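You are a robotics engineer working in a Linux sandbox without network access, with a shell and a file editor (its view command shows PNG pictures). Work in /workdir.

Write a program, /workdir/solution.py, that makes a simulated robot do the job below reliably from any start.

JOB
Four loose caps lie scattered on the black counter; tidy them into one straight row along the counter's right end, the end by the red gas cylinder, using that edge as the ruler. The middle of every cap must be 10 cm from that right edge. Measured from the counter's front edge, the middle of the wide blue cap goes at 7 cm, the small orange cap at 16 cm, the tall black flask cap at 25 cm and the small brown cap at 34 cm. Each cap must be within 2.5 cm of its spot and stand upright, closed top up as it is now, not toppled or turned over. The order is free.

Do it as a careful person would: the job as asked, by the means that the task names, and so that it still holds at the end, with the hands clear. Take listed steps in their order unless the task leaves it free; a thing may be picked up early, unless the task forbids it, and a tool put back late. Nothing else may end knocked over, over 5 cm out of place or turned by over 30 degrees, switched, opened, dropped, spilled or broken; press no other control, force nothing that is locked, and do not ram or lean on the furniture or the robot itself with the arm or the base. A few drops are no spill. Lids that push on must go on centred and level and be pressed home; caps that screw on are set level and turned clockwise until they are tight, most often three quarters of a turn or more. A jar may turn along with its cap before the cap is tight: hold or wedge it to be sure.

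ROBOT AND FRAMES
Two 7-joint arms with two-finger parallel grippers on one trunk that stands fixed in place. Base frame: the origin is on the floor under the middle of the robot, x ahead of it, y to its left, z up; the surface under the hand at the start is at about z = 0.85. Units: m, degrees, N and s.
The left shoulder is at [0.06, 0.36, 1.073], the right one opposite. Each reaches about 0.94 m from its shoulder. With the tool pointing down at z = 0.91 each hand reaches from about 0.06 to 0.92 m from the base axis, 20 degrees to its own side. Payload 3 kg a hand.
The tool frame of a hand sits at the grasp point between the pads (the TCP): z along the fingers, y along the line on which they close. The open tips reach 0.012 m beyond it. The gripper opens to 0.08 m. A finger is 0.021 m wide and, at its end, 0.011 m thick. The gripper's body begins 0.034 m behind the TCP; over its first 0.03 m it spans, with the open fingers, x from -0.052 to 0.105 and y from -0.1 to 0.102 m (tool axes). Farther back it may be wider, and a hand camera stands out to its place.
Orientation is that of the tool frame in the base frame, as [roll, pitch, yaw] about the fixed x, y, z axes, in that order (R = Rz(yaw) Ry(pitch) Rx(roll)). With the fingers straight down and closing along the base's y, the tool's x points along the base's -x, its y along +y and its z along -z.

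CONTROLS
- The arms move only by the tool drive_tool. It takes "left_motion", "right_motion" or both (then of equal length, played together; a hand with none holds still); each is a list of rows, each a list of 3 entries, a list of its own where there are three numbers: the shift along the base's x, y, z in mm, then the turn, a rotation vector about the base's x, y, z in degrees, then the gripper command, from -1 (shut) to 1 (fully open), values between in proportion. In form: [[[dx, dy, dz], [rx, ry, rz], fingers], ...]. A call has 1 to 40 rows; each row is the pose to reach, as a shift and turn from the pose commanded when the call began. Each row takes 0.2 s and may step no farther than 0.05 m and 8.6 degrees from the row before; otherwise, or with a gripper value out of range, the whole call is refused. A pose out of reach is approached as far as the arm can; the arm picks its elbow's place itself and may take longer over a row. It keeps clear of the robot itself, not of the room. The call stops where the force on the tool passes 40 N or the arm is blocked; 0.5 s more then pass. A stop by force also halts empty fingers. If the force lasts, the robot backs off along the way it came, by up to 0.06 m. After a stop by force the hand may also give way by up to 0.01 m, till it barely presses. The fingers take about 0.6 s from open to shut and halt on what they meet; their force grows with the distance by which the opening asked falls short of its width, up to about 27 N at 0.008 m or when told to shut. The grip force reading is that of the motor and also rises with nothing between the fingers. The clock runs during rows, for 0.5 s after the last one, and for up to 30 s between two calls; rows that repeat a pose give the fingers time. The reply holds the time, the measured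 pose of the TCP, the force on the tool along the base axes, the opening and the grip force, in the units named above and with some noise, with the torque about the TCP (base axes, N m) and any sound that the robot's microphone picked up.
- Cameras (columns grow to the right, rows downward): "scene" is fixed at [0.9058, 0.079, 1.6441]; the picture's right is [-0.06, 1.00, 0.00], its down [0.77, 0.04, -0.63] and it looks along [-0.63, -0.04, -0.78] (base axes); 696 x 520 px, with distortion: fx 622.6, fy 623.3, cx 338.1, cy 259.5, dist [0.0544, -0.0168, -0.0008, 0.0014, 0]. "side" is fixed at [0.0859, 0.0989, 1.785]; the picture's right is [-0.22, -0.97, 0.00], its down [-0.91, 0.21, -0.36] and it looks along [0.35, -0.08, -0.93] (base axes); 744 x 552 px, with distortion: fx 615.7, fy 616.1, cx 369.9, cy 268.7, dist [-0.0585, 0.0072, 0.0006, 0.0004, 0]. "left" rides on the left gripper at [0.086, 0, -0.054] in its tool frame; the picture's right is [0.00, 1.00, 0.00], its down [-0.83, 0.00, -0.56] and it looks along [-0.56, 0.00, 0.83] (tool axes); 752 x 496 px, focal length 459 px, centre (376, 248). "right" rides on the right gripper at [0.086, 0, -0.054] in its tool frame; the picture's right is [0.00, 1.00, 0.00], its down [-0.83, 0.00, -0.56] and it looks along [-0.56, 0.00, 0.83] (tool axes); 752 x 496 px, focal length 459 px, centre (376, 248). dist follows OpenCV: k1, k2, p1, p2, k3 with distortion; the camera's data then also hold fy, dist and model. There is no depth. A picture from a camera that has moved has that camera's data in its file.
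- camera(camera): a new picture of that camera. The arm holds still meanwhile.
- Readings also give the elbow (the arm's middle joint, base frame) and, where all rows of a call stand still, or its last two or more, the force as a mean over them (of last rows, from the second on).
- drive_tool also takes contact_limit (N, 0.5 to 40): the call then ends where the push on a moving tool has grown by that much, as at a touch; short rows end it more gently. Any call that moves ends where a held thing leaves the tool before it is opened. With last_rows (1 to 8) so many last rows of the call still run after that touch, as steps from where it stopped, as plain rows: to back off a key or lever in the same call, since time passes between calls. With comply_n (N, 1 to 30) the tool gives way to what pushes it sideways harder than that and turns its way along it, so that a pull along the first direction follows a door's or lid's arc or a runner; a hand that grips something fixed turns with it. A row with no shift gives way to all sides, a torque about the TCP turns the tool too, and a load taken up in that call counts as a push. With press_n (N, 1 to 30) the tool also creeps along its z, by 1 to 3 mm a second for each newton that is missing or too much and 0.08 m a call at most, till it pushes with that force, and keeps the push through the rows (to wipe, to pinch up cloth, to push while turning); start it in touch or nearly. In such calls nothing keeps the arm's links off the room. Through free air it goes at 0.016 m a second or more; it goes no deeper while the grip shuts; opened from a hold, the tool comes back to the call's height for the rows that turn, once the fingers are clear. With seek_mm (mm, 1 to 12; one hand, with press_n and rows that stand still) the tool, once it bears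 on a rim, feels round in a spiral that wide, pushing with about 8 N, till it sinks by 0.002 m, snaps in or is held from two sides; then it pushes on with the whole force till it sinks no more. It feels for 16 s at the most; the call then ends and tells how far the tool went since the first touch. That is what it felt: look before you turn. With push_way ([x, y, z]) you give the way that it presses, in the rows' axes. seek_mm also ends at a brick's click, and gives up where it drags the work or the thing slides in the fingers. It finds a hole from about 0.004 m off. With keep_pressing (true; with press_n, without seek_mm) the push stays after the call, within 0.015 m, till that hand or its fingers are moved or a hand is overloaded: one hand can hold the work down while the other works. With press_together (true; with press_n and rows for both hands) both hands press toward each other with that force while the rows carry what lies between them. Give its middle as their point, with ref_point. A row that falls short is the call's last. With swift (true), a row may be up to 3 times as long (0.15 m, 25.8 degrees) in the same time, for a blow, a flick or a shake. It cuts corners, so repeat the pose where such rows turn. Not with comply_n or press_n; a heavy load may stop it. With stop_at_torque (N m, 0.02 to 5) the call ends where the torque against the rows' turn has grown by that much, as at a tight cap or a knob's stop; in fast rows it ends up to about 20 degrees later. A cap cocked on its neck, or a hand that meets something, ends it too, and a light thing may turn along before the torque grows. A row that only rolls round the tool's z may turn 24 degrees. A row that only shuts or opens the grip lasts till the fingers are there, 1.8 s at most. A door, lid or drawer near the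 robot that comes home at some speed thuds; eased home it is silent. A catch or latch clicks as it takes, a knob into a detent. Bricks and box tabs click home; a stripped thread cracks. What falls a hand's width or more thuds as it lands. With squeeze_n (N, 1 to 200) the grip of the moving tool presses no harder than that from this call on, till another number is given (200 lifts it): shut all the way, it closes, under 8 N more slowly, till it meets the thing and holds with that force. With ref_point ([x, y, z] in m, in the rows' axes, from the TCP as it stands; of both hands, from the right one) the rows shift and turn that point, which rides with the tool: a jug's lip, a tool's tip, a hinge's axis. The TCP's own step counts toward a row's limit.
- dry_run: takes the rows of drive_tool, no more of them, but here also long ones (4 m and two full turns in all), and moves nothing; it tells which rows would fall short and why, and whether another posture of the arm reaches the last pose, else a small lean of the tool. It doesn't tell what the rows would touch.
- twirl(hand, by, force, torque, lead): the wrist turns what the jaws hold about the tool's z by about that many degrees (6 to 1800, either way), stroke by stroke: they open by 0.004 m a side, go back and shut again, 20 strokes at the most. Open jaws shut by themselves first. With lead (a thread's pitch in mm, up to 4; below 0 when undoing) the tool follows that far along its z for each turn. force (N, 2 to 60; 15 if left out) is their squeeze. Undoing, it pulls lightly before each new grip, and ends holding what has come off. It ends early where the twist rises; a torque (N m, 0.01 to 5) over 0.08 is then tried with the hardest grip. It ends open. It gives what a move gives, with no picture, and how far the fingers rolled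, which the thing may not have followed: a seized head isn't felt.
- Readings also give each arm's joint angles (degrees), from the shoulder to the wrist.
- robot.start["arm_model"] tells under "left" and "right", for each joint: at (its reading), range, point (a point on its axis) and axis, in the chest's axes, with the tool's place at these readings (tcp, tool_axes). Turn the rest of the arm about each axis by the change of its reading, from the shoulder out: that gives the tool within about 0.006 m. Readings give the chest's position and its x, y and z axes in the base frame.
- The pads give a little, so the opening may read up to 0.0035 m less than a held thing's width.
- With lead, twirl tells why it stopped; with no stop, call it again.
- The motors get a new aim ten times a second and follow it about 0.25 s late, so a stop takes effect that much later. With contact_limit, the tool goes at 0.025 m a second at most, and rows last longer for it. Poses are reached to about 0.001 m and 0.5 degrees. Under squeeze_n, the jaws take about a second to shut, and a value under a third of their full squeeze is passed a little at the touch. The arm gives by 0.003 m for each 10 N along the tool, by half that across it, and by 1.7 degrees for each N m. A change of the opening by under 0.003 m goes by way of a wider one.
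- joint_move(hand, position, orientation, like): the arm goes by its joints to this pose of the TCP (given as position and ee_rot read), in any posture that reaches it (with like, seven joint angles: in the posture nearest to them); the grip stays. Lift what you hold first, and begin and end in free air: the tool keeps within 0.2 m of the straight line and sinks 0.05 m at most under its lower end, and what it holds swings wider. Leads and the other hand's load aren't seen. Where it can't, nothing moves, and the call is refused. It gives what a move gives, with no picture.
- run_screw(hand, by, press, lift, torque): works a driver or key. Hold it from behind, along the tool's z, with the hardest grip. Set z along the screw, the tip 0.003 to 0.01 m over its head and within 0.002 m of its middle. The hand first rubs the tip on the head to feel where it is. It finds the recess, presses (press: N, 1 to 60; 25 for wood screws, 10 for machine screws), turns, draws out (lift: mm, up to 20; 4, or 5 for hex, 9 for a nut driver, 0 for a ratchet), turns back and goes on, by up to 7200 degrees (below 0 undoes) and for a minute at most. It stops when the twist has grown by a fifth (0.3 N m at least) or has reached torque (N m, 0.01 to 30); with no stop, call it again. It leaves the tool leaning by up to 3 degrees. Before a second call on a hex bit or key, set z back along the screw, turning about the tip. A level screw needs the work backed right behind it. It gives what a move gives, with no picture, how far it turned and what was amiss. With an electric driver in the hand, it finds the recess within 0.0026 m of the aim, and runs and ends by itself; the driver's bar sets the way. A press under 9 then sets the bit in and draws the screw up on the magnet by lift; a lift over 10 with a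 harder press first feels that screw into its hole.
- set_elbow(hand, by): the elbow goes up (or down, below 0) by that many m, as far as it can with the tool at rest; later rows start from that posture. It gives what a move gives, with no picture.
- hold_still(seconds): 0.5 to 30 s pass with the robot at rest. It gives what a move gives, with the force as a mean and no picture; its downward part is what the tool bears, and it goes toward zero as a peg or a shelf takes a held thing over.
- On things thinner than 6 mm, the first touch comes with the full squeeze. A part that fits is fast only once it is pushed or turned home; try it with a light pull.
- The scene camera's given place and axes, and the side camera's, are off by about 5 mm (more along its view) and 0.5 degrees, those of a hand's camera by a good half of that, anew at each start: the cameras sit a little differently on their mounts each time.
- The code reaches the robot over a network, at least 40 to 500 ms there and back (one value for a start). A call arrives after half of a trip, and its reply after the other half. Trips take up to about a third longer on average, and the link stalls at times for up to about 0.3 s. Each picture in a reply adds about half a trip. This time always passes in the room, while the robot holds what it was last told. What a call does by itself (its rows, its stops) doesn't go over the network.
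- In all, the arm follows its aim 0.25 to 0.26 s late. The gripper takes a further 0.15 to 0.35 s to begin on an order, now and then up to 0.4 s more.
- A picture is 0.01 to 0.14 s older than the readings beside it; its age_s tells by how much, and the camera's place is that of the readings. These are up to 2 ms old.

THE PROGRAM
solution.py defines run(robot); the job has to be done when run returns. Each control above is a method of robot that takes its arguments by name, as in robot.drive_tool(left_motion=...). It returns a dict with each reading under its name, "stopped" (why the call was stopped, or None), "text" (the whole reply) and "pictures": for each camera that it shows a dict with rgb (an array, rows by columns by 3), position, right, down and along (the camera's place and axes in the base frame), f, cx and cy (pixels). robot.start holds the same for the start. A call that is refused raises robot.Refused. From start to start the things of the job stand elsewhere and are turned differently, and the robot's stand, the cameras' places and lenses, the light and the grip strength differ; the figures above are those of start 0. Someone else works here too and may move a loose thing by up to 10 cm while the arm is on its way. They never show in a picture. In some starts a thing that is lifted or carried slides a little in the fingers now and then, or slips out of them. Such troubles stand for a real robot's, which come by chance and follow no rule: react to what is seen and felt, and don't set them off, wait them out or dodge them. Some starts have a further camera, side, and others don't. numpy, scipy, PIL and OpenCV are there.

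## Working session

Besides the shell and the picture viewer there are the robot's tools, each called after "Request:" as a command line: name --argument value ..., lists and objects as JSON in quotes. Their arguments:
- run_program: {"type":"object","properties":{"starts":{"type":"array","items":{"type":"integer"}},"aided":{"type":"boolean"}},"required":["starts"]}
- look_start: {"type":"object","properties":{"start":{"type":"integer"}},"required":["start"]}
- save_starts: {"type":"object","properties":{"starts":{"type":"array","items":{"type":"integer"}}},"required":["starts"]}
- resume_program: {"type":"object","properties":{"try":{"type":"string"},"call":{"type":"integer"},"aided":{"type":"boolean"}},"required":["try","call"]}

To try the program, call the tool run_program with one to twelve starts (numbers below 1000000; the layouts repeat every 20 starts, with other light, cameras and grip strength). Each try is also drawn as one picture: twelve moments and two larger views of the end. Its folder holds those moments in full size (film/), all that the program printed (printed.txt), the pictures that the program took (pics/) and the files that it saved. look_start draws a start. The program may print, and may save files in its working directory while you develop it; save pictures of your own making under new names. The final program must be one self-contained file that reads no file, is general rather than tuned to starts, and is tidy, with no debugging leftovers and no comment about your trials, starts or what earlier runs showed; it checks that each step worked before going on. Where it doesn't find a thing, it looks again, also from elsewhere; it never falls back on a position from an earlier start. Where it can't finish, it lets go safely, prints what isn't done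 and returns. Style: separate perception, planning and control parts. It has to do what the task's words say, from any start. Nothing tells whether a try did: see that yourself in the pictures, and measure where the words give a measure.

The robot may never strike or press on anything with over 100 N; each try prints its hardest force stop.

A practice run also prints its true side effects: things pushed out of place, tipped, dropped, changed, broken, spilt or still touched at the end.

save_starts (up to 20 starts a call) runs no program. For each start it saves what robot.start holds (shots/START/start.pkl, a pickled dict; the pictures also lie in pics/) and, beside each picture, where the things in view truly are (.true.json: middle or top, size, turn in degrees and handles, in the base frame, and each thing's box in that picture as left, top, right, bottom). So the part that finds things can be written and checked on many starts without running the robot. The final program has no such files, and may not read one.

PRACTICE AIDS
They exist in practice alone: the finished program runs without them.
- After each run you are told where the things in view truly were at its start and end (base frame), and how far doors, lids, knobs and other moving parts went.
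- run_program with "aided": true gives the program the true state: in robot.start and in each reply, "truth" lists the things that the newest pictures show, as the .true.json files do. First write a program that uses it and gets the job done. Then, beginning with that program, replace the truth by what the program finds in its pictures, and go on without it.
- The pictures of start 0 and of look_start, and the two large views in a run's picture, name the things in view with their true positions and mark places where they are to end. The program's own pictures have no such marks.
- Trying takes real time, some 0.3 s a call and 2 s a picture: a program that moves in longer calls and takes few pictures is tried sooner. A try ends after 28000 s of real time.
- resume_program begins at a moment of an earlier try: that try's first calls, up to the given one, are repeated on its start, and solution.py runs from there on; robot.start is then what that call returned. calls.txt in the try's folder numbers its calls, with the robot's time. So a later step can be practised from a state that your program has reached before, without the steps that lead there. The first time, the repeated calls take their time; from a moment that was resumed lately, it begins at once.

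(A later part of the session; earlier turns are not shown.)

View /tmp/m.png

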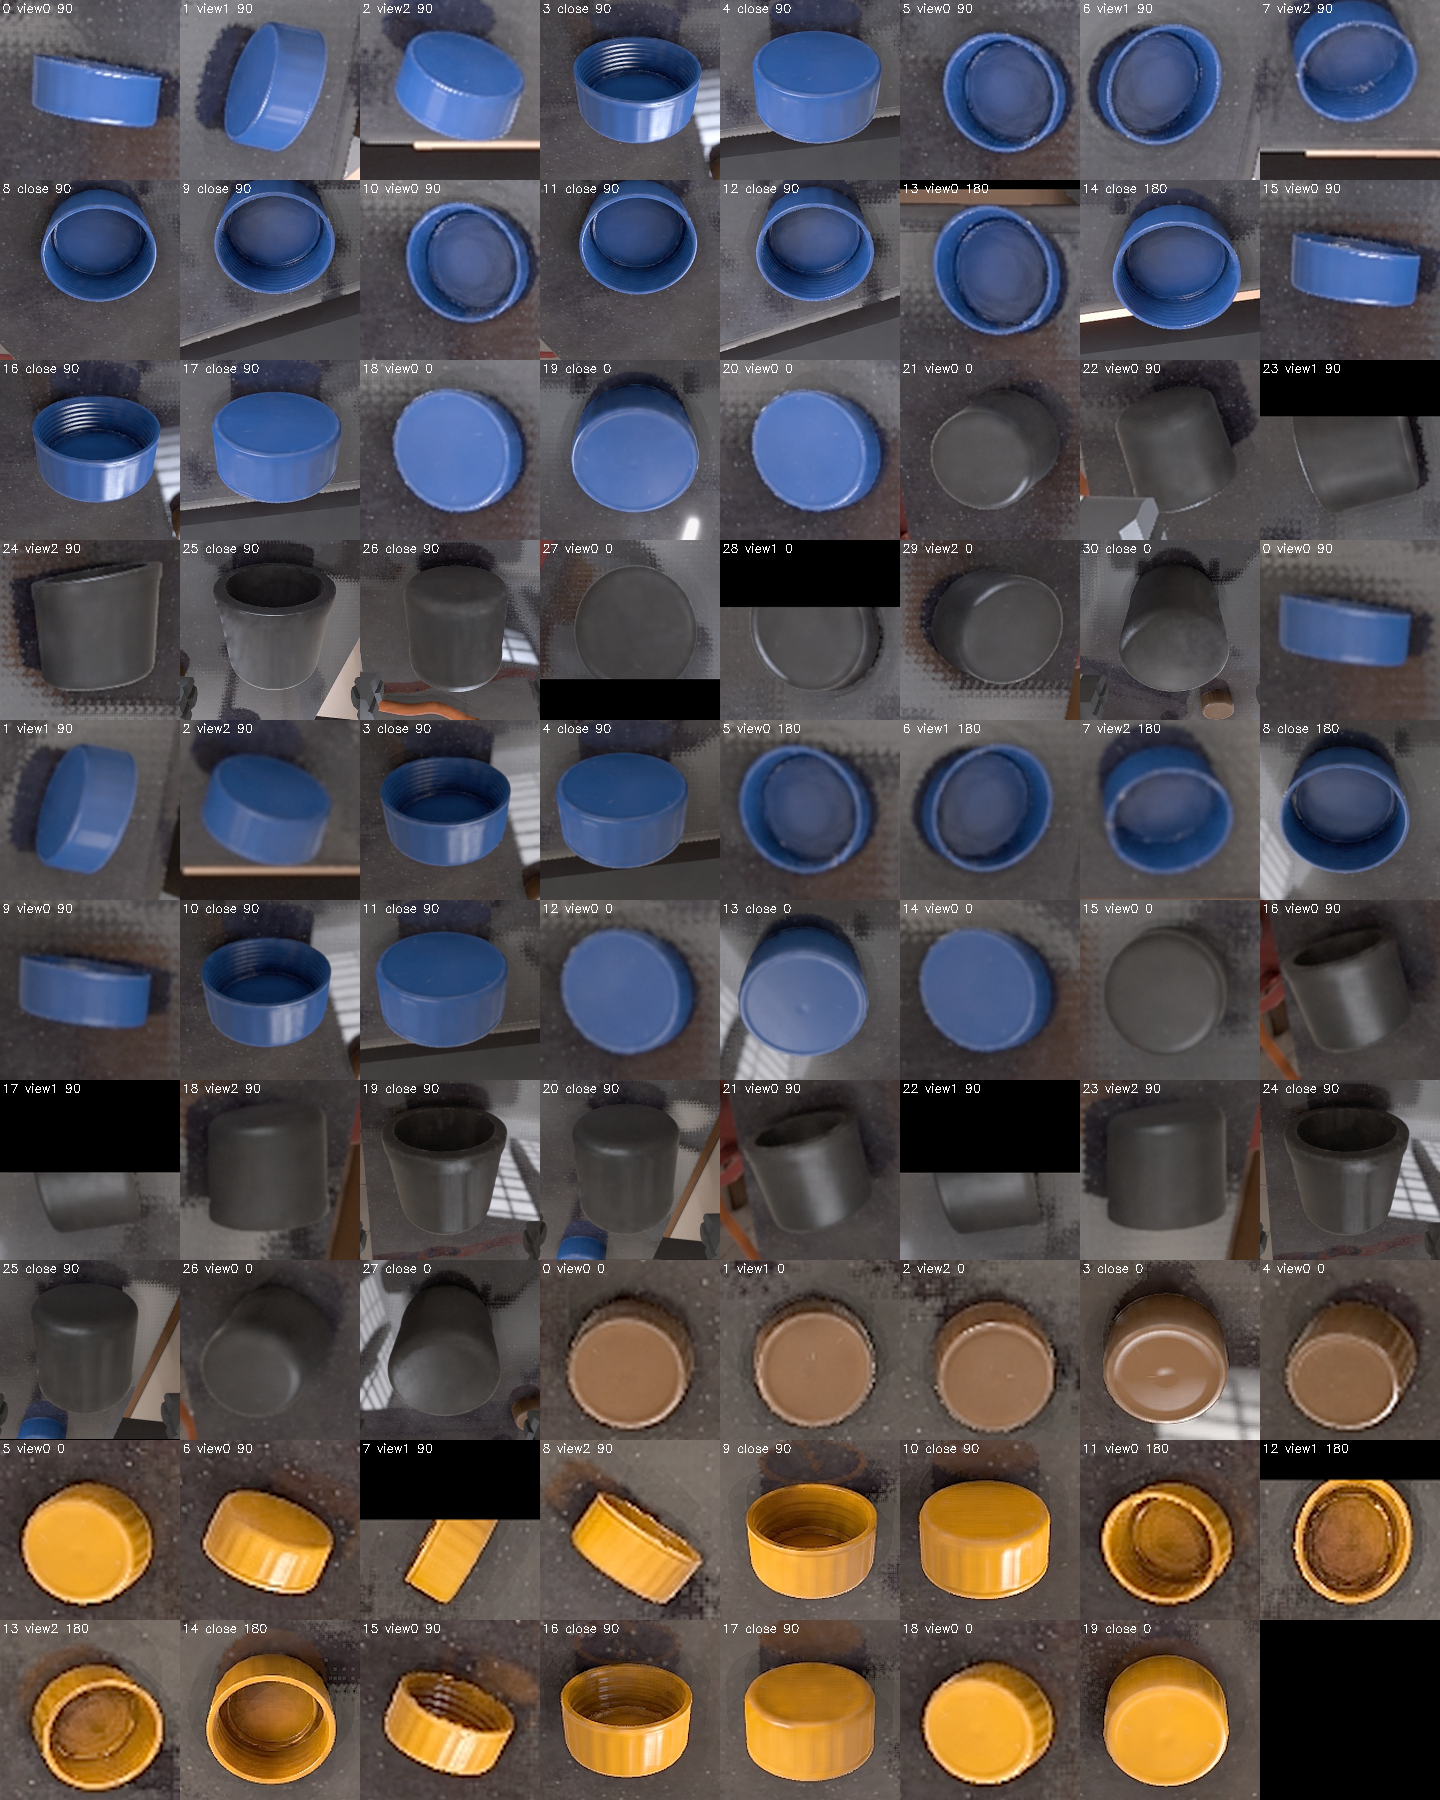

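```bash
cd /workdir && ls -la . dev runs && wc -l dev/*.py && sed -n 1,420p dev/main.py
```

```text
.:
total 80
drwxr-xr-x  7 agent agent  4096 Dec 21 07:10 .
drwxr-xr-x 22 root  root   4096 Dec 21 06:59 ..
drwxr-xr-x  2 agent agent  4096 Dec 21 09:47 dev
drwxr-xr-x  2 agent agent  4096 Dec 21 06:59 pics
drwxr-xr-x 48 agent agent  4096 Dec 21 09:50 runs
drwxr-xr-x 22 agent agent  4096 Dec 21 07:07 shots
-rw-r--r--  1 agent agent 51816 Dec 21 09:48 solution.py
drwxr-xr-x  3 agent agent  4096 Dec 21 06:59 start0

dev:
total 3828
drwxr-xr-x 2 agent agent    4096 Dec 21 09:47 .
drwxr-xr-x 7 agent agent    4096 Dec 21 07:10 ..
-rw-r--r-- 1 agent agent 3722696 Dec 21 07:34 cands.pkl
-rw-r--r-- 1 agent agent     878 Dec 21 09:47 crops.py
-rw-r--r-- 1 agent agent    1086 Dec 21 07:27 data.py
-rw-r--r-- 1 agent agent    2202 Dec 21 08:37 exp_slip.py
-rw-r--r-- 1 agent agent    4318 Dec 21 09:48 exp_tip.py
-rw-r--r-- 1 agent agent    1170 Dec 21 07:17 hand.py
-rw-r--r-- 1 agent agent   47498 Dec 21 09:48 main.py
-rw-r--r-- 1 agent agent   41698 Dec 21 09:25 main_v1.py
-rw-r--r-- 1 agent agent     658 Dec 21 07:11 mont.py
-rw-r--r-- 1 agent agent    1082 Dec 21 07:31 mounts.pkl
-rw-r--r-- 1 agent agent   11631 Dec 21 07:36 per.py
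-rw-r--r-- 1 agent agent    1545 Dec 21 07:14 probe_base.py
-rw-r--r-- 1 agent agent     924 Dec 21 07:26 t1.py
-rw-r--r-- 1 agent agent    1198 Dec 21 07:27 t2.py
-rw-r--r-- 1 agent agent     790 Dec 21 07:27 t3.py
-rw-r--r-- 1 agent agent     898 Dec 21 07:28 t4.py
-rw-r--r-- 1 agent agent    1491 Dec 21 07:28 t5.py
-rw-r--r-- 1 agent agent    1443 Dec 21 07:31 t6.py
-rw-r--r-- 1 agent agent    1013 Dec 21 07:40 t7.py
-rw-r--r-- 1 agent agent     833 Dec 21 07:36 t8.py
-rw-r--r-- 1 agent agent    1756 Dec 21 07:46 tper.py
-rw-r--r-- 1 agent agent    1859 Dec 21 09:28 tplan.py
-rw-r--r-- 1 agent agent    2122 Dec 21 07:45 wrap.py

runs:
total 192
drwxr-xr-x 48 agent agent 4096 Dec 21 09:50 .
drwxr-xr-x  7 agent agent 4096 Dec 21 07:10 ..
drwxr-xr-x  4 agent agent 4096 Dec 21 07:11 002_start0
drwxr-xr-x  4 agent agent 4096 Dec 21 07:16 003_start0
drwxr-xr-x  4 agent agent 4096 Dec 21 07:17 004_start0
drwxr-xr-x  4 agent agent 4096 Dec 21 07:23 005_start0
drwxr-xr-x  4 agent agent 4096 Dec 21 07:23 005_start1
drwxr-xr-x  4 agent agent 4096 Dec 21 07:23 005_start10
drwxr-xr-x  4 agent agent 4096 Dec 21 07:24 005_start11
drwxr-xr-x  4 agent agent 4096 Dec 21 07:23 005_start2
drwxr-xr-x  4 agent agent 4096 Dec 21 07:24 005_start3
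drwxr-xr-x  4 agent agent 4096 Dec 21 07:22 005_start4
drwxr-xr-x  4 agent agent 4096 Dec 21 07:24 005_start5
drwxr-xr-x  4 agent agent 4096 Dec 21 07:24 005_start6
drwxr-xr-x  4 agent agent 4096 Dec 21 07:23 005_start7
drwxr-xr-x  4 agent agent 4096 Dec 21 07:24 005_start8
drwxr-xr-x  4 agent agent 4096 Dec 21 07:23 005_start9
drwxr-xr-x  4 agent agent 4096 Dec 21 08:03 006_start0
drwxr-xr-x  4 agent agent 4096 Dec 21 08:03 006_start1
drwxr-xr-x  4 agent agent 4096 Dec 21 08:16 007_start12
drwxr-xr-x  4 agent agent 4096 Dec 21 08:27 007_start13
drwxr-xr-x  4 agent agent 4096 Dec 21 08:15 007_start14
drwxr-xr-x  4 agent agent 4096 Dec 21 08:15 007_start15
drwxr-xr-x  4 agent agent 4096 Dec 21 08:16 007_start16
drwxr-xr-x  4 agent agent 4096 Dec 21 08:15 007_start17
drwxr-xr-x  4 agent agent 4096 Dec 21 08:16 007_start18
drwxr-xr-x  4 agent agent 4096 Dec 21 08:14 007_start19
drwxr-xr-x  4 agent agent 4096 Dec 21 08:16 007_start2
drwxr-xr-x  4 agent agent 4096 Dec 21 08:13 007_start3
drwxr-xr-x  4 agent agent 4096 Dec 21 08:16 007_start4
drwxr-xr-x  4 agent agent 4096 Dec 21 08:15 007_start5
drwxr-xr-x  4 agent agent 4096 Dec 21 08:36 008_start0
drwxr-xr-x  4 agent agent 4096 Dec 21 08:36 008_start13
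drwxr-xr-x  4 agent agent 4096 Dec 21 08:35 008_start14
drwxr-xr-x  4 agent agent 4096 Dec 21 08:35 008_start15
drwxr-xr-x  4 agent agent 4096 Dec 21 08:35 008_start16
drwxr-xr-x  4 agent agent 4096 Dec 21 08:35 008_start4
drwxr-xr-x  4 agent agent 4096 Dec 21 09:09 009_start13
drwxr-xr-x  4 agent agent 4096 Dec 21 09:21 009_start4
drwxr-xr-x  4 agent agent 4096 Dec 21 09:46 010_start0
drwxr-xr-x  4 agent agent 4096 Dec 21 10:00 011_start10
drwxr-xr-x  4 agent agent 4096 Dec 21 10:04 011_start2
drwxr-xr-x  4 agent agent 4096 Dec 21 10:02 011_start3
drwxr-xr-x  4 agent agent 4096 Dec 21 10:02 011_start4
drwxr-xr-x  4 agent agent 4096 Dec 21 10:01 011_start5
drwxr-xr-x  4 agent agent 4096 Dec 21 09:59 011_start6
drwxr-xr-x  4 agent agent 4096 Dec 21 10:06 011_start7
drwxr-xr-x  4 agent agent 4096 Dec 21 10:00 011_start8
    16 dev/crops.py
    24 dev/data.py
    31 dev/exp_slip.py
    61 dev/exp_tip.py
    21 dev/hand.py
  1094 dev/main.py
   974 dev/main_v1.py
    11 dev/mont.py
   222 dev/per.py
    21 dev/probe_base.py
    21 dev/t1.py
    24 dev/t2.py
    13 dev/t3.py
    16 dev/t4.py
    28 dev/t5.py
    24 dev/t6.py
    11 dev/t7.py
    14 dev/t8.py
    31 dev/tper.py
    30 dev/tplan.py
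    36 dev/wrap.py
  2723 total
"""Tidy four loose caps into a row along the right end of the counter.

The right hand's camera finds the counter's corner, the stove, its hose and the caps.
A planner picks the order, the hand's attitude and a low, clear path for each cap.
Every step is checked by touch, grip width or a new picture, and redone if need be.
"""
import functools
import itertools
from collections import Counter
from dataclasses import dataclass, field, replace

import cv2
import numpy as np
from scipy.optimize import least_squares
from scipy.spatial.transform import Rotation


# ======================================================================================
# The job, the things and the robot (m and degrees)
# ======================================================================================

@dataclass(frozen=True)
class Cap:
    name: str
    from_front: float   # its place in the row
    grip_height: float  # of the TCP over the counter
    profile: tuple      # (height, radius) from the open rim up to the closed top

    @property
    def radius(self):
        return self.profile[0][1]

    @property
    def height(self):
        return self.profile[-1][0]


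SMALL_PROFILE = ((0, 0.0196), (0.016, 0.0192), (0.018, 0.0175))
BLUE = Cap("blue", 0.07, 0.018, ((0, 0.0327), (0.024, 0.032), (0.026, 0.031)))
ORANGE = Cap("orange", 0.16, 0.0155, SMALL_PROFILE)
BLACK = Cap("black", 0.25, 0.047,
            ((0, 0.0372), (0.025, 0.0355), (0.061, 0.0335), (0.0645, 0.0317), (0.066, 0.026)))
BROWN = Cap("brown", 0.34, 0.0155, SMALL_PROFILE)
CAPS = (BLUE, ORANGE, BLACK, BROWN)
UPRIGHT, LYING, UPSIDE_DOWN = 0, 90, 180
FROM_RIGHT = 0.10
ALLOWED_ERROR = 0.025
ACCEPTED_ERROR = 0.010

COUNTER_Z = 0.85
COUNTER_NOSE = 0.003  # the rounded front edge reaches this far beyond where it shows
STOVE_HEIGHT = 0.083
STOVE_SIZE = np.array([0.33, 0.57])
STOVE_BURNERS = (0.155, 0.425)  # from its right side; the knobs lie in front of them

SHOULDER = np.array([0.06, -0.36, 1.073])
WRIST_LENGTH = 0.21
WRIST_REACH = 0.775
WRIST_TURN = (-110, 195)  # the hand's yaw relative to its bearing from the shoulder
MAX_OPENING = 0.08
SQUEEZE = 0.0055  # by how much the opening asked falls short of a held cap's width
CAMERA_AT = np.array([0.086, 0.0, -0.054])
CAMERA_AXES = np.array([[0, 1, 0], [-0.8273, 0, -0.5617], [-0.5617, 0, 0.8273]])
LEFT_HAND_REST = np.array([0.28, 0.62, 1.25])
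TRAVEL_Z = COUNTER_Z + 0.16
HOVER_Z = COUNTER_Z + 0.10


class Failure(Exception):
    """The job can't be taken any further."""


# ======================================================================================
# Geometry
# ======================================================================================

def direction(degrees):
    angle = np.radians(degrees)
    return np.stack([np.cos(angle), np.sin(angle)], -1)


def circle(count):
    return direction(np.linspace(0, 360, count, endpoint=False))


def quarter_turn(vectors):
    return vectors[..., ::-1] * [-1, 1]


def at_height(xy, z):
    return np.concatenate([xy, np.broadcast_to(z, xy.shape[:-1])[..., None]], -1)


def distance(a, b):
    return np.linalg.norm(np.subtract(a, b), axis=-1)


def mesh(first, second):
    return np.stack(np.meshgrid(first, second, indexing="ij"), -1)


@dataclass
class Frame:
    """A front right corner; local coordinates run (to the back, to the left)."""
    origin: np.ndarray
    yaw: float

    @property
    def axes(self):
        return direction([self.yaw, self.yaw + 90])

    def to_base(self, local):
        return self.origin + np.asarray(local) @ self.axes

    def to_local(self, xy):
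        return (xy - self.origin) @ self.axes.T


@dataclass(frozen=True, eq=False)
class Stance:
    """How a cap rests: where its middle is, and how far and where to its closed top is tipped."""
    xy: np.ndarray
    lean: float = UPRIGHT
    heading: float = 0.0


def tipping(heading_and_lean):
    return Rotation.from_euler("ZY", heading_and_lean, degrees=True).as_matrix()


def rings(cap, stance, count=72):
    """Points (ring, point, xyz) on the cap's outside, from the open rim to the closed top."""
    points = np.array([at_height(radius * circle(count), z - cap.height / 2) for z, radius in cap.profile])
    points = points @ tipping([stance.heading, stance.lean]).T
    return points + [*stance.xy, COUNTER_Z - points[..., 2].min()]


def pose(xy, z, yaw, tilt=0.0):
    """A hand pose. At yaw 0 the camera is on the robot's side; a positive tilt raises it."""
    return np.array([xy[0], xy[1], z, yaw, tilt], float)


def attitude(poses):
    """Tool rotation matrices of one or more poses."""
    return tipping(poses[..., 3:]) * [-1, 1, -1]


# ======================================================================================
# Perception
# ======================================================================================

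PLAN_CELL = 0.002
PLAN_GRID = mesh(np.arange(0.1, 1.0, PLAN_CELL), np.arange(-0.55, 0.75, PLAN_CELL))


def sample(image, px):
    """Bilinear look-up of pixels (..., 2); zero outside the image."""
    flat = px.reshape(-1, 2).astype(np.float32)
    padded = np.pad(flat, ((0, -len(flat) % 512), (0, 0))).reshape(-1, 512, 2)
    values = cv2.remap(image, padded, None, cv2.INTER_LINEAR).reshape(-1, *image.shape[2:])
    return values[:len(flat)].reshape(px.shape[:-1] + image.shape[2:])


def edge_field(tone, faint):
    """Per pixel (cos 2a, sin 2a, 1) of the gradient's angle a, fading out for faint edges."""
    gx = cv2.Sobel(tone, cv2.CV_32F, 1, 0, scale=1 / 8)
    gy = cv2.Sobel(tone, cv2.CV_32F, 0, 1, scale=1 / 8)
    xx, yy, xy = (gx * gx).mean(2), (gy * gy).mean(2), (gx * gy).mean(2)
    power = xx + yy + faint ** 2
    return np.dstack([(xx - yy) / power, 2 * xy / power, np.ones_like(xx)])


class View:
    """A picture of the hand camera, taken with the fingers open."""

    def __init__(self, picture, mount):
        self.rgb = cv2.GaussianBlur(picture["rgb"].astype(np.float32), (0, 0), 0.8)
        self.focal = picture["f"]
        self.centre = np.array([picture["cx"], picture["cy"]]) - 0.5
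        self.given_position = np.array(picture["position"])
        self.given_axes = np.array([picture[key] for key in ("right", "down", "along")])
        self.set_mount(mount)
        self.valid = self._outside_fingers()
        self._edges = {}

    def set_mount(self, mount):
        """Correct the given camera pose by a shift and a turn in the camera's own axes."""
        self.position = self.given_position + mount[:3] @ self.given_axes
        self.axes = Rotation.from_rotvec(mount[3:]).as_matrix() @ self.given_axes

    def project(self, points):
        local = (points - self.position) @ self.axes.T
        return self.centre + self.focal * local[..., :2] / np.maximum(local[..., 2:], 1e-3)

    def sees(self, points):
        return sample(self.valid, self.project(points)) > 0.99

    def edge_support(self, px, normals, blur=1.0):
        """How well edges with these normals run through these pixels, and which are in view."""
        if blur not in self._edges:
            tone = cv2.GaussianBlur(np.log(self.rgb + 15), (0, 0), blur)
            self._edges[blur] = edge_field(tone, 0.009 / blur) * self.valid[..., None]
        cos2, sin2, seen = np.moveaxis(sample(self._edges[blur], px), -1, 0)
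        nx, ny = normals[..., 0], normals[..., 1]
        return (cos2 * (nx * nx - ny * ny) + sin2 * 2 * nx * ny) / (nx * nx + ny * ny + 1e-12), seen

    def counter_grey(self, counter):
        """The counter's typical colour, as a reference for brightness and colour cast."""
        places = counter.to_base(mesh(np.arange(0.02, 0.6, 0.01), np.arange(0.02, 0.7, 0.01)))
        points = at_height(places, COUNTER_Z)
        colours = sample(self.rgb, self.project(points))[self.sees(points)]
        return np.median(colours if len(colours) else self.rgb.reshape(-1, 3), 0) + 1

    def _outside_fingers(self):
        valid = np.zeros(self.rgb.shape[:2], np.float32)
        valid[2:-2, 2:-2] = 1
        section = ((-0.005, 0.013), (0.017, 0.013), (0.032, -0.03), (-0.005, -0.03))
        for side in (-1, 1):
            corners = [(x, side * (MAX_OPENING / 2 + y), z) for x in (-0.012, 0.012) for y, z in section]
            local = (corners - CAMERA_AT) @ CAMERA_AXES.T
            px = self.centre + self.focal * local[:, :2] / local[:, 2:]
            cv2.fillConvexPoly(valid, cv2.convexHull(px.astype(np.int32)), 0)
        return valid


# --- counter, stove and hose ----------------------------------------------------------

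def find_corner(views, z, faint, length, allowed=None):
    """The right-angled corner at height z whose two edges show best in all views together."""
    edges = 0
    for view in views:
        px = view.project(at_height(PLAN_GRID, z))
        tone = cv2.GaussianBlur(sample(np.log(view.rgb + 15), px), (0, 0), 0.8)
        seen = cv2.erode(sample(view.valid, px), np.ones((7, 7))) > 0.99
        edges = edges + edge_field(tone, faint) * seen[..., None]
    cells = int(length / PLAN_CELL)
    middle = PLAN_GRID.mean((0, 1))

    def mean_along(support, seen, size):
        total, count = (cv2.boxFilter(np.float32(a), -1, size, anchor=(0, 0), borderType=cv2.BORDER_CONSTANT)
                        for a in (support, seen))
        return np.maximum(total, 0) / np.maximum(count, 1.5)

    def best_at(yaw):
        places = Frame(middle, yaw).to_base(PLAN_GRID - middle)
        turned = sample(edges, ((places - PLAN_GRID[0, 0]) / PLAN_CELL)[..., ::-1])
        sideways = turned[..., :2] @ direction(-2 * yaw)
        score = np.sqrt(mean_along(sideways, turned[..., 2], (1, cells))
                        * mean_along(-sideways, turned[..., 2], (cells, 1)))
        if allowed is not None:
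            score = score * allowed(places)
        index = np.unravel_index(np.argmax(score), score.shape)
        return score[index], Frame(places[index], yaw)

    _, rough = max(map(best_at, np.arange(-25, 25.1, 1.0)), key=lambda found: found[0])
    score, corner = max(map(best_at, rough.yaw + np.arange(-0.75, 0.8, 0.25)), key=lambda found: found[0])
    return corner if score > 0.5 else None


def find_counter(views):
    corner = find_corner(views, COUNTER_Z, 0.04, 0.4)
    return corner and Frame(corner.to_base([-COUNTER_NOSE, 0]), corner.yaw)


def find_stove(views, counter):
    return find_corner(views, COUNTER_Z + STOVE_HEIGHT, 0.015, 0.3,
                       lambda places: (counter.to_local(places) > 0.04).all(-1))


def find_hose(views, counter, stove, places):
    """Points (x, y, top) over the counter that look orange from every side and are no cap."""
    spots = counter.to_base(mesh(np.arange(0.01, 0.6, 0.005), np.arange(0.01, 0.6, 0.005))).reshape(-1, 2)
    spots = spots[(stove.to_local(spots) < 0).any(-1)]
    for xy in places.values():
        spots = spots[distance(spots, xy) > 0.05]
    greys = [view.counter_grey(counter) for view in views]
    tops = {}
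    for z in COUNTER_Z + np.arange(0.005, 0.065, 0.005):
        points = at_height(spots, z)
        seen, orange = 0, 0
        for view, grey in zip(views, greys):
            red, green, blue = (sample(view.rgb, view.project(points)) / grey).T
            in_view = view.sees(points)
            seen += in_view
            orange += in_view & (red > 1.1) & (red > 2.6 * blue) & (green > 1.3 * blue)
        for xy in spots[(orange >= 2) & (orange >= 0.75 * seen)]:
            tops[tuple(np.round(xy / 0.02))] = z
    return [(0.02 * i, 0.02 * j, z) for (i, j), z in tops.items()]


# --- caps -----------------------------------------------------------------------------

@dataclass
class Sighting:
    view: View
    xy: np.ndarray
    match: float  # 1 for a clean edge all round the outline, about 0 for clutter


def outline(view, profile, xy, count=90):
    """Pixels and outward normals along the silhouette of a round body standing at xy."""
    rings = np.vstack([at_height(xy + radius * circle(72), COUNTER_Z + z) for z, radius in profile])
    hull = cv2.convexHull(view.project(rings).astype(np.float32))[:, 0]
    hull = np.vstack([hull, hull[:1]])
    arc = np.r_[0, np.cumsum(distance(hull[1:], hull[:-1]))]
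    steps = np.linspace(0, arc[-1], count, endpoint=False)
    px = np.stack([np.interp(steps, arc, coordinate) for coordinate in hull.T], 1)
    normals = quarter_turn(np.roll(px, 1, 0) - np.roll(px, -1, 0))
    return px, normals / np.linalg.norm(normals, axis=1, keepdims=True)


def likely_places(view, profile, counter, count=8):
    """The places on the counter where the picture best fits the silhouette."""
    grid = counter.to_base(mesh(np.arange(0, 0.6, 0.003), np.arange(0, 0.75, 0.003)))
    in_view = view.sees(at_height(grid, COUNTER_Z + profile[-1][0] / 2))
    if not in_view.any():
        return []
    places, normals, rings = grid[in_view], circle(28), np.array(profile)
    above = view.position[2] - COUNTER_Z
    extent = ((places - view.position[:2]) @ normals.T)[..., None] + rings[:, 1]
    outermost = rings[np.argmax(extent / (above - rings[:, 0]), -1)]
    points = at_height(places[:, None] + outermost[..., 1:] * normals, COUNTER_Z + outermost[..., 0])
    px = view.project(points)
    along = view.project(points + 1e-3 * at_height(quarter_turn(normals), 0.0)) - px
    score = np.zeros(in_view.shape, np.float32)
    score[in_view] = view.edge_support(px, quarter_turn(along), 1.0 if above > 0.3 else 1.8)[0].mean(1)
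    peaks = (score == cv2.dilate(score, np.ones((7, 7)))) & (score > 0.25)
    return grid[peaks][np.argsort(-score[peaks])[:count]]


def model_edges(view, cap, xy):
    """The silhouette and, where the top meets the side sharply, the near part of that rim."""
    px, normals = outline(view, cap.profile, xy)
    if cap is BLACK:
        return px, normals
    rim, rim_normals = outline(view, [np.mean(cap.profile[-2:], 0)], xy, 72)
    inner = np.einsum("ijk,jk->ij", px[None] - rim[:, None], normals).min(1) > 3
    return np.vstack([px, rim[inner]]), np.vstack([normals, rim_normals[inner]])


def fit_cap(view, cap, xy):
    """Slide the cap's model onto the picture's edges; None if too little of it is in view."""
    for reach in (0.004, 0.0015):
        px, normals = model_edges(view, cap, xy)
        middle = at_height(xy, COUNTER_Z + 0.7 * cap.height)
        px_per_m = (view.project(middle + 1e-3 * np.eye(3)[:2]) - view.project(middle)) * 1e3
        span = int(reach * np.linalg.norm(px_per_m, axis=1).sum()) + 4
        probes = px[:, None] + np.arange(-4 * span, 4 * span + 1)[:, None] / 4 * normals[:, None]
        step, along = 0.5 * normals[:, None], quarter_turn(normals)[:, None]
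        change = sum(sample(view.rgb, probes + slide * along + step) - sample(view.rgb, probes + slide * along - step)
                     for slide in (-1.5, 0, 1.5))
        if cap is not BLACK:  # colour edges tell a cap from its shadow better than brightness
            change -= 0.7 * change.mean(-1, keepdims=True)
        strength = np.linalg.norm(change, axis=-1) * sample(view.valid, probes)
        strength = (strength / (strength.max(1, keepdims=True) + 6)) ** 2
        shifts = mesh(*[np.linspace(-reach, reach, 33)] * 2).reshape(-1, 2)
        index = np.rint(4 * (shifts @ px_per_m @ normals.T + span)).astype(int)
        xy = xy + shifts[np.argmax(strength[np.arange(len(px)), index].sum(1))]
    support, seen = view.edge_support(*outline(view, cap.profile, xy))
    return Sighting(view, xy, support.sum() / seen.sum()) if seen.mean() > 0.75 else None


def cap_by_colour(sighting, profile, grey):
    """The cap that has the colour found within this outline, if any."""
    view = sighting.view
    rim, _ = outline(view, profile, sighting.xy, 24)
    px = rim.mean(0) + (rim - rim.mean(0)) * np.array([0.3, 0.55, 0.72, 0.87])[:, None, None]
    red, green, blue = (sample(view.rgb, px)[sample(view.valid, px) > 0.5] / grey).T
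    warmth = np.log((red + 0.1) / (blue + 0.1))
    if np.median(warmth) < -0.4:
        return BLUE
    if np.percentile(warmth, 85) > 0.7 and np.percentile(green - blue, 75) > 0.7:
        return ORANGE
    if np.percentile(warmth, 85) > 0.26:
        return BROWN
    return BLACK if abs(np.median(warmth)) < 0.2 else None


def sight_caps(view, counter):
    """Everything in one picture that has the shape and colour of a cap, by cap."""
    grey = view.counter_grey(counter)
    sightings = {cap: [] for cap in CAPS}
    for shape in (BLUE, BLACK, BROWN):
        for xy in likely_places(view, shape.profile, counter):
            sighting = fit_cap(view, shape, xy)
            if sighting and sighting.match > 0.5:
                cap = cap_by_colour(sighting, shape.profile, grey)
                if cap and cap.profile == shape.profile:
                    sightings[cap].append(sighting)
    return sightings


def agreeing(sightings, expected=None):
    """The best supported group of one cap's sightings; empty if none is convincing.

    A faint sighting counts only if another view, or the expected place, agrees with it.
    """
    best, best_evidence = [], 0.26
    for seed in sightings:
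        near = sorted((s for s in sightings if distance(s.xy, seed.xy) < 0.015), key=lambda s: s.match)
        group = list({id(s.view): s for s in near}.values())
        evidence = sum(s.match - 0.42 for s in group)
        if expected is not None and distance(seed.xy, expected) < 0.008:
            evidence += 0.15
        if evidence > best_evidence:
            best, best_evidence = group, evidence
    return best


def merged_place(group):
    weights = [s.match ** 4 / (s.view.position[2] - COUNTER_Z) ** 2 for s in group]
    return np.average([s.xy for s in group], 0, weights)


def calibrate_mount(groups):
    """The camera's offset on its mount that makes the views agree about where the caps are."""
    groups = {cap: group for cap, group in groups.items() if len(group) > 1}
    marks = [(k, s.view, COUNTER_Z + 0.7 * cap.height, s) for k, (cap, group) in enumerate(groups.items())
             for s in group]
    pixels = [view.project(at_height(s.xy, z)) for _, view, z, s in marks]
```

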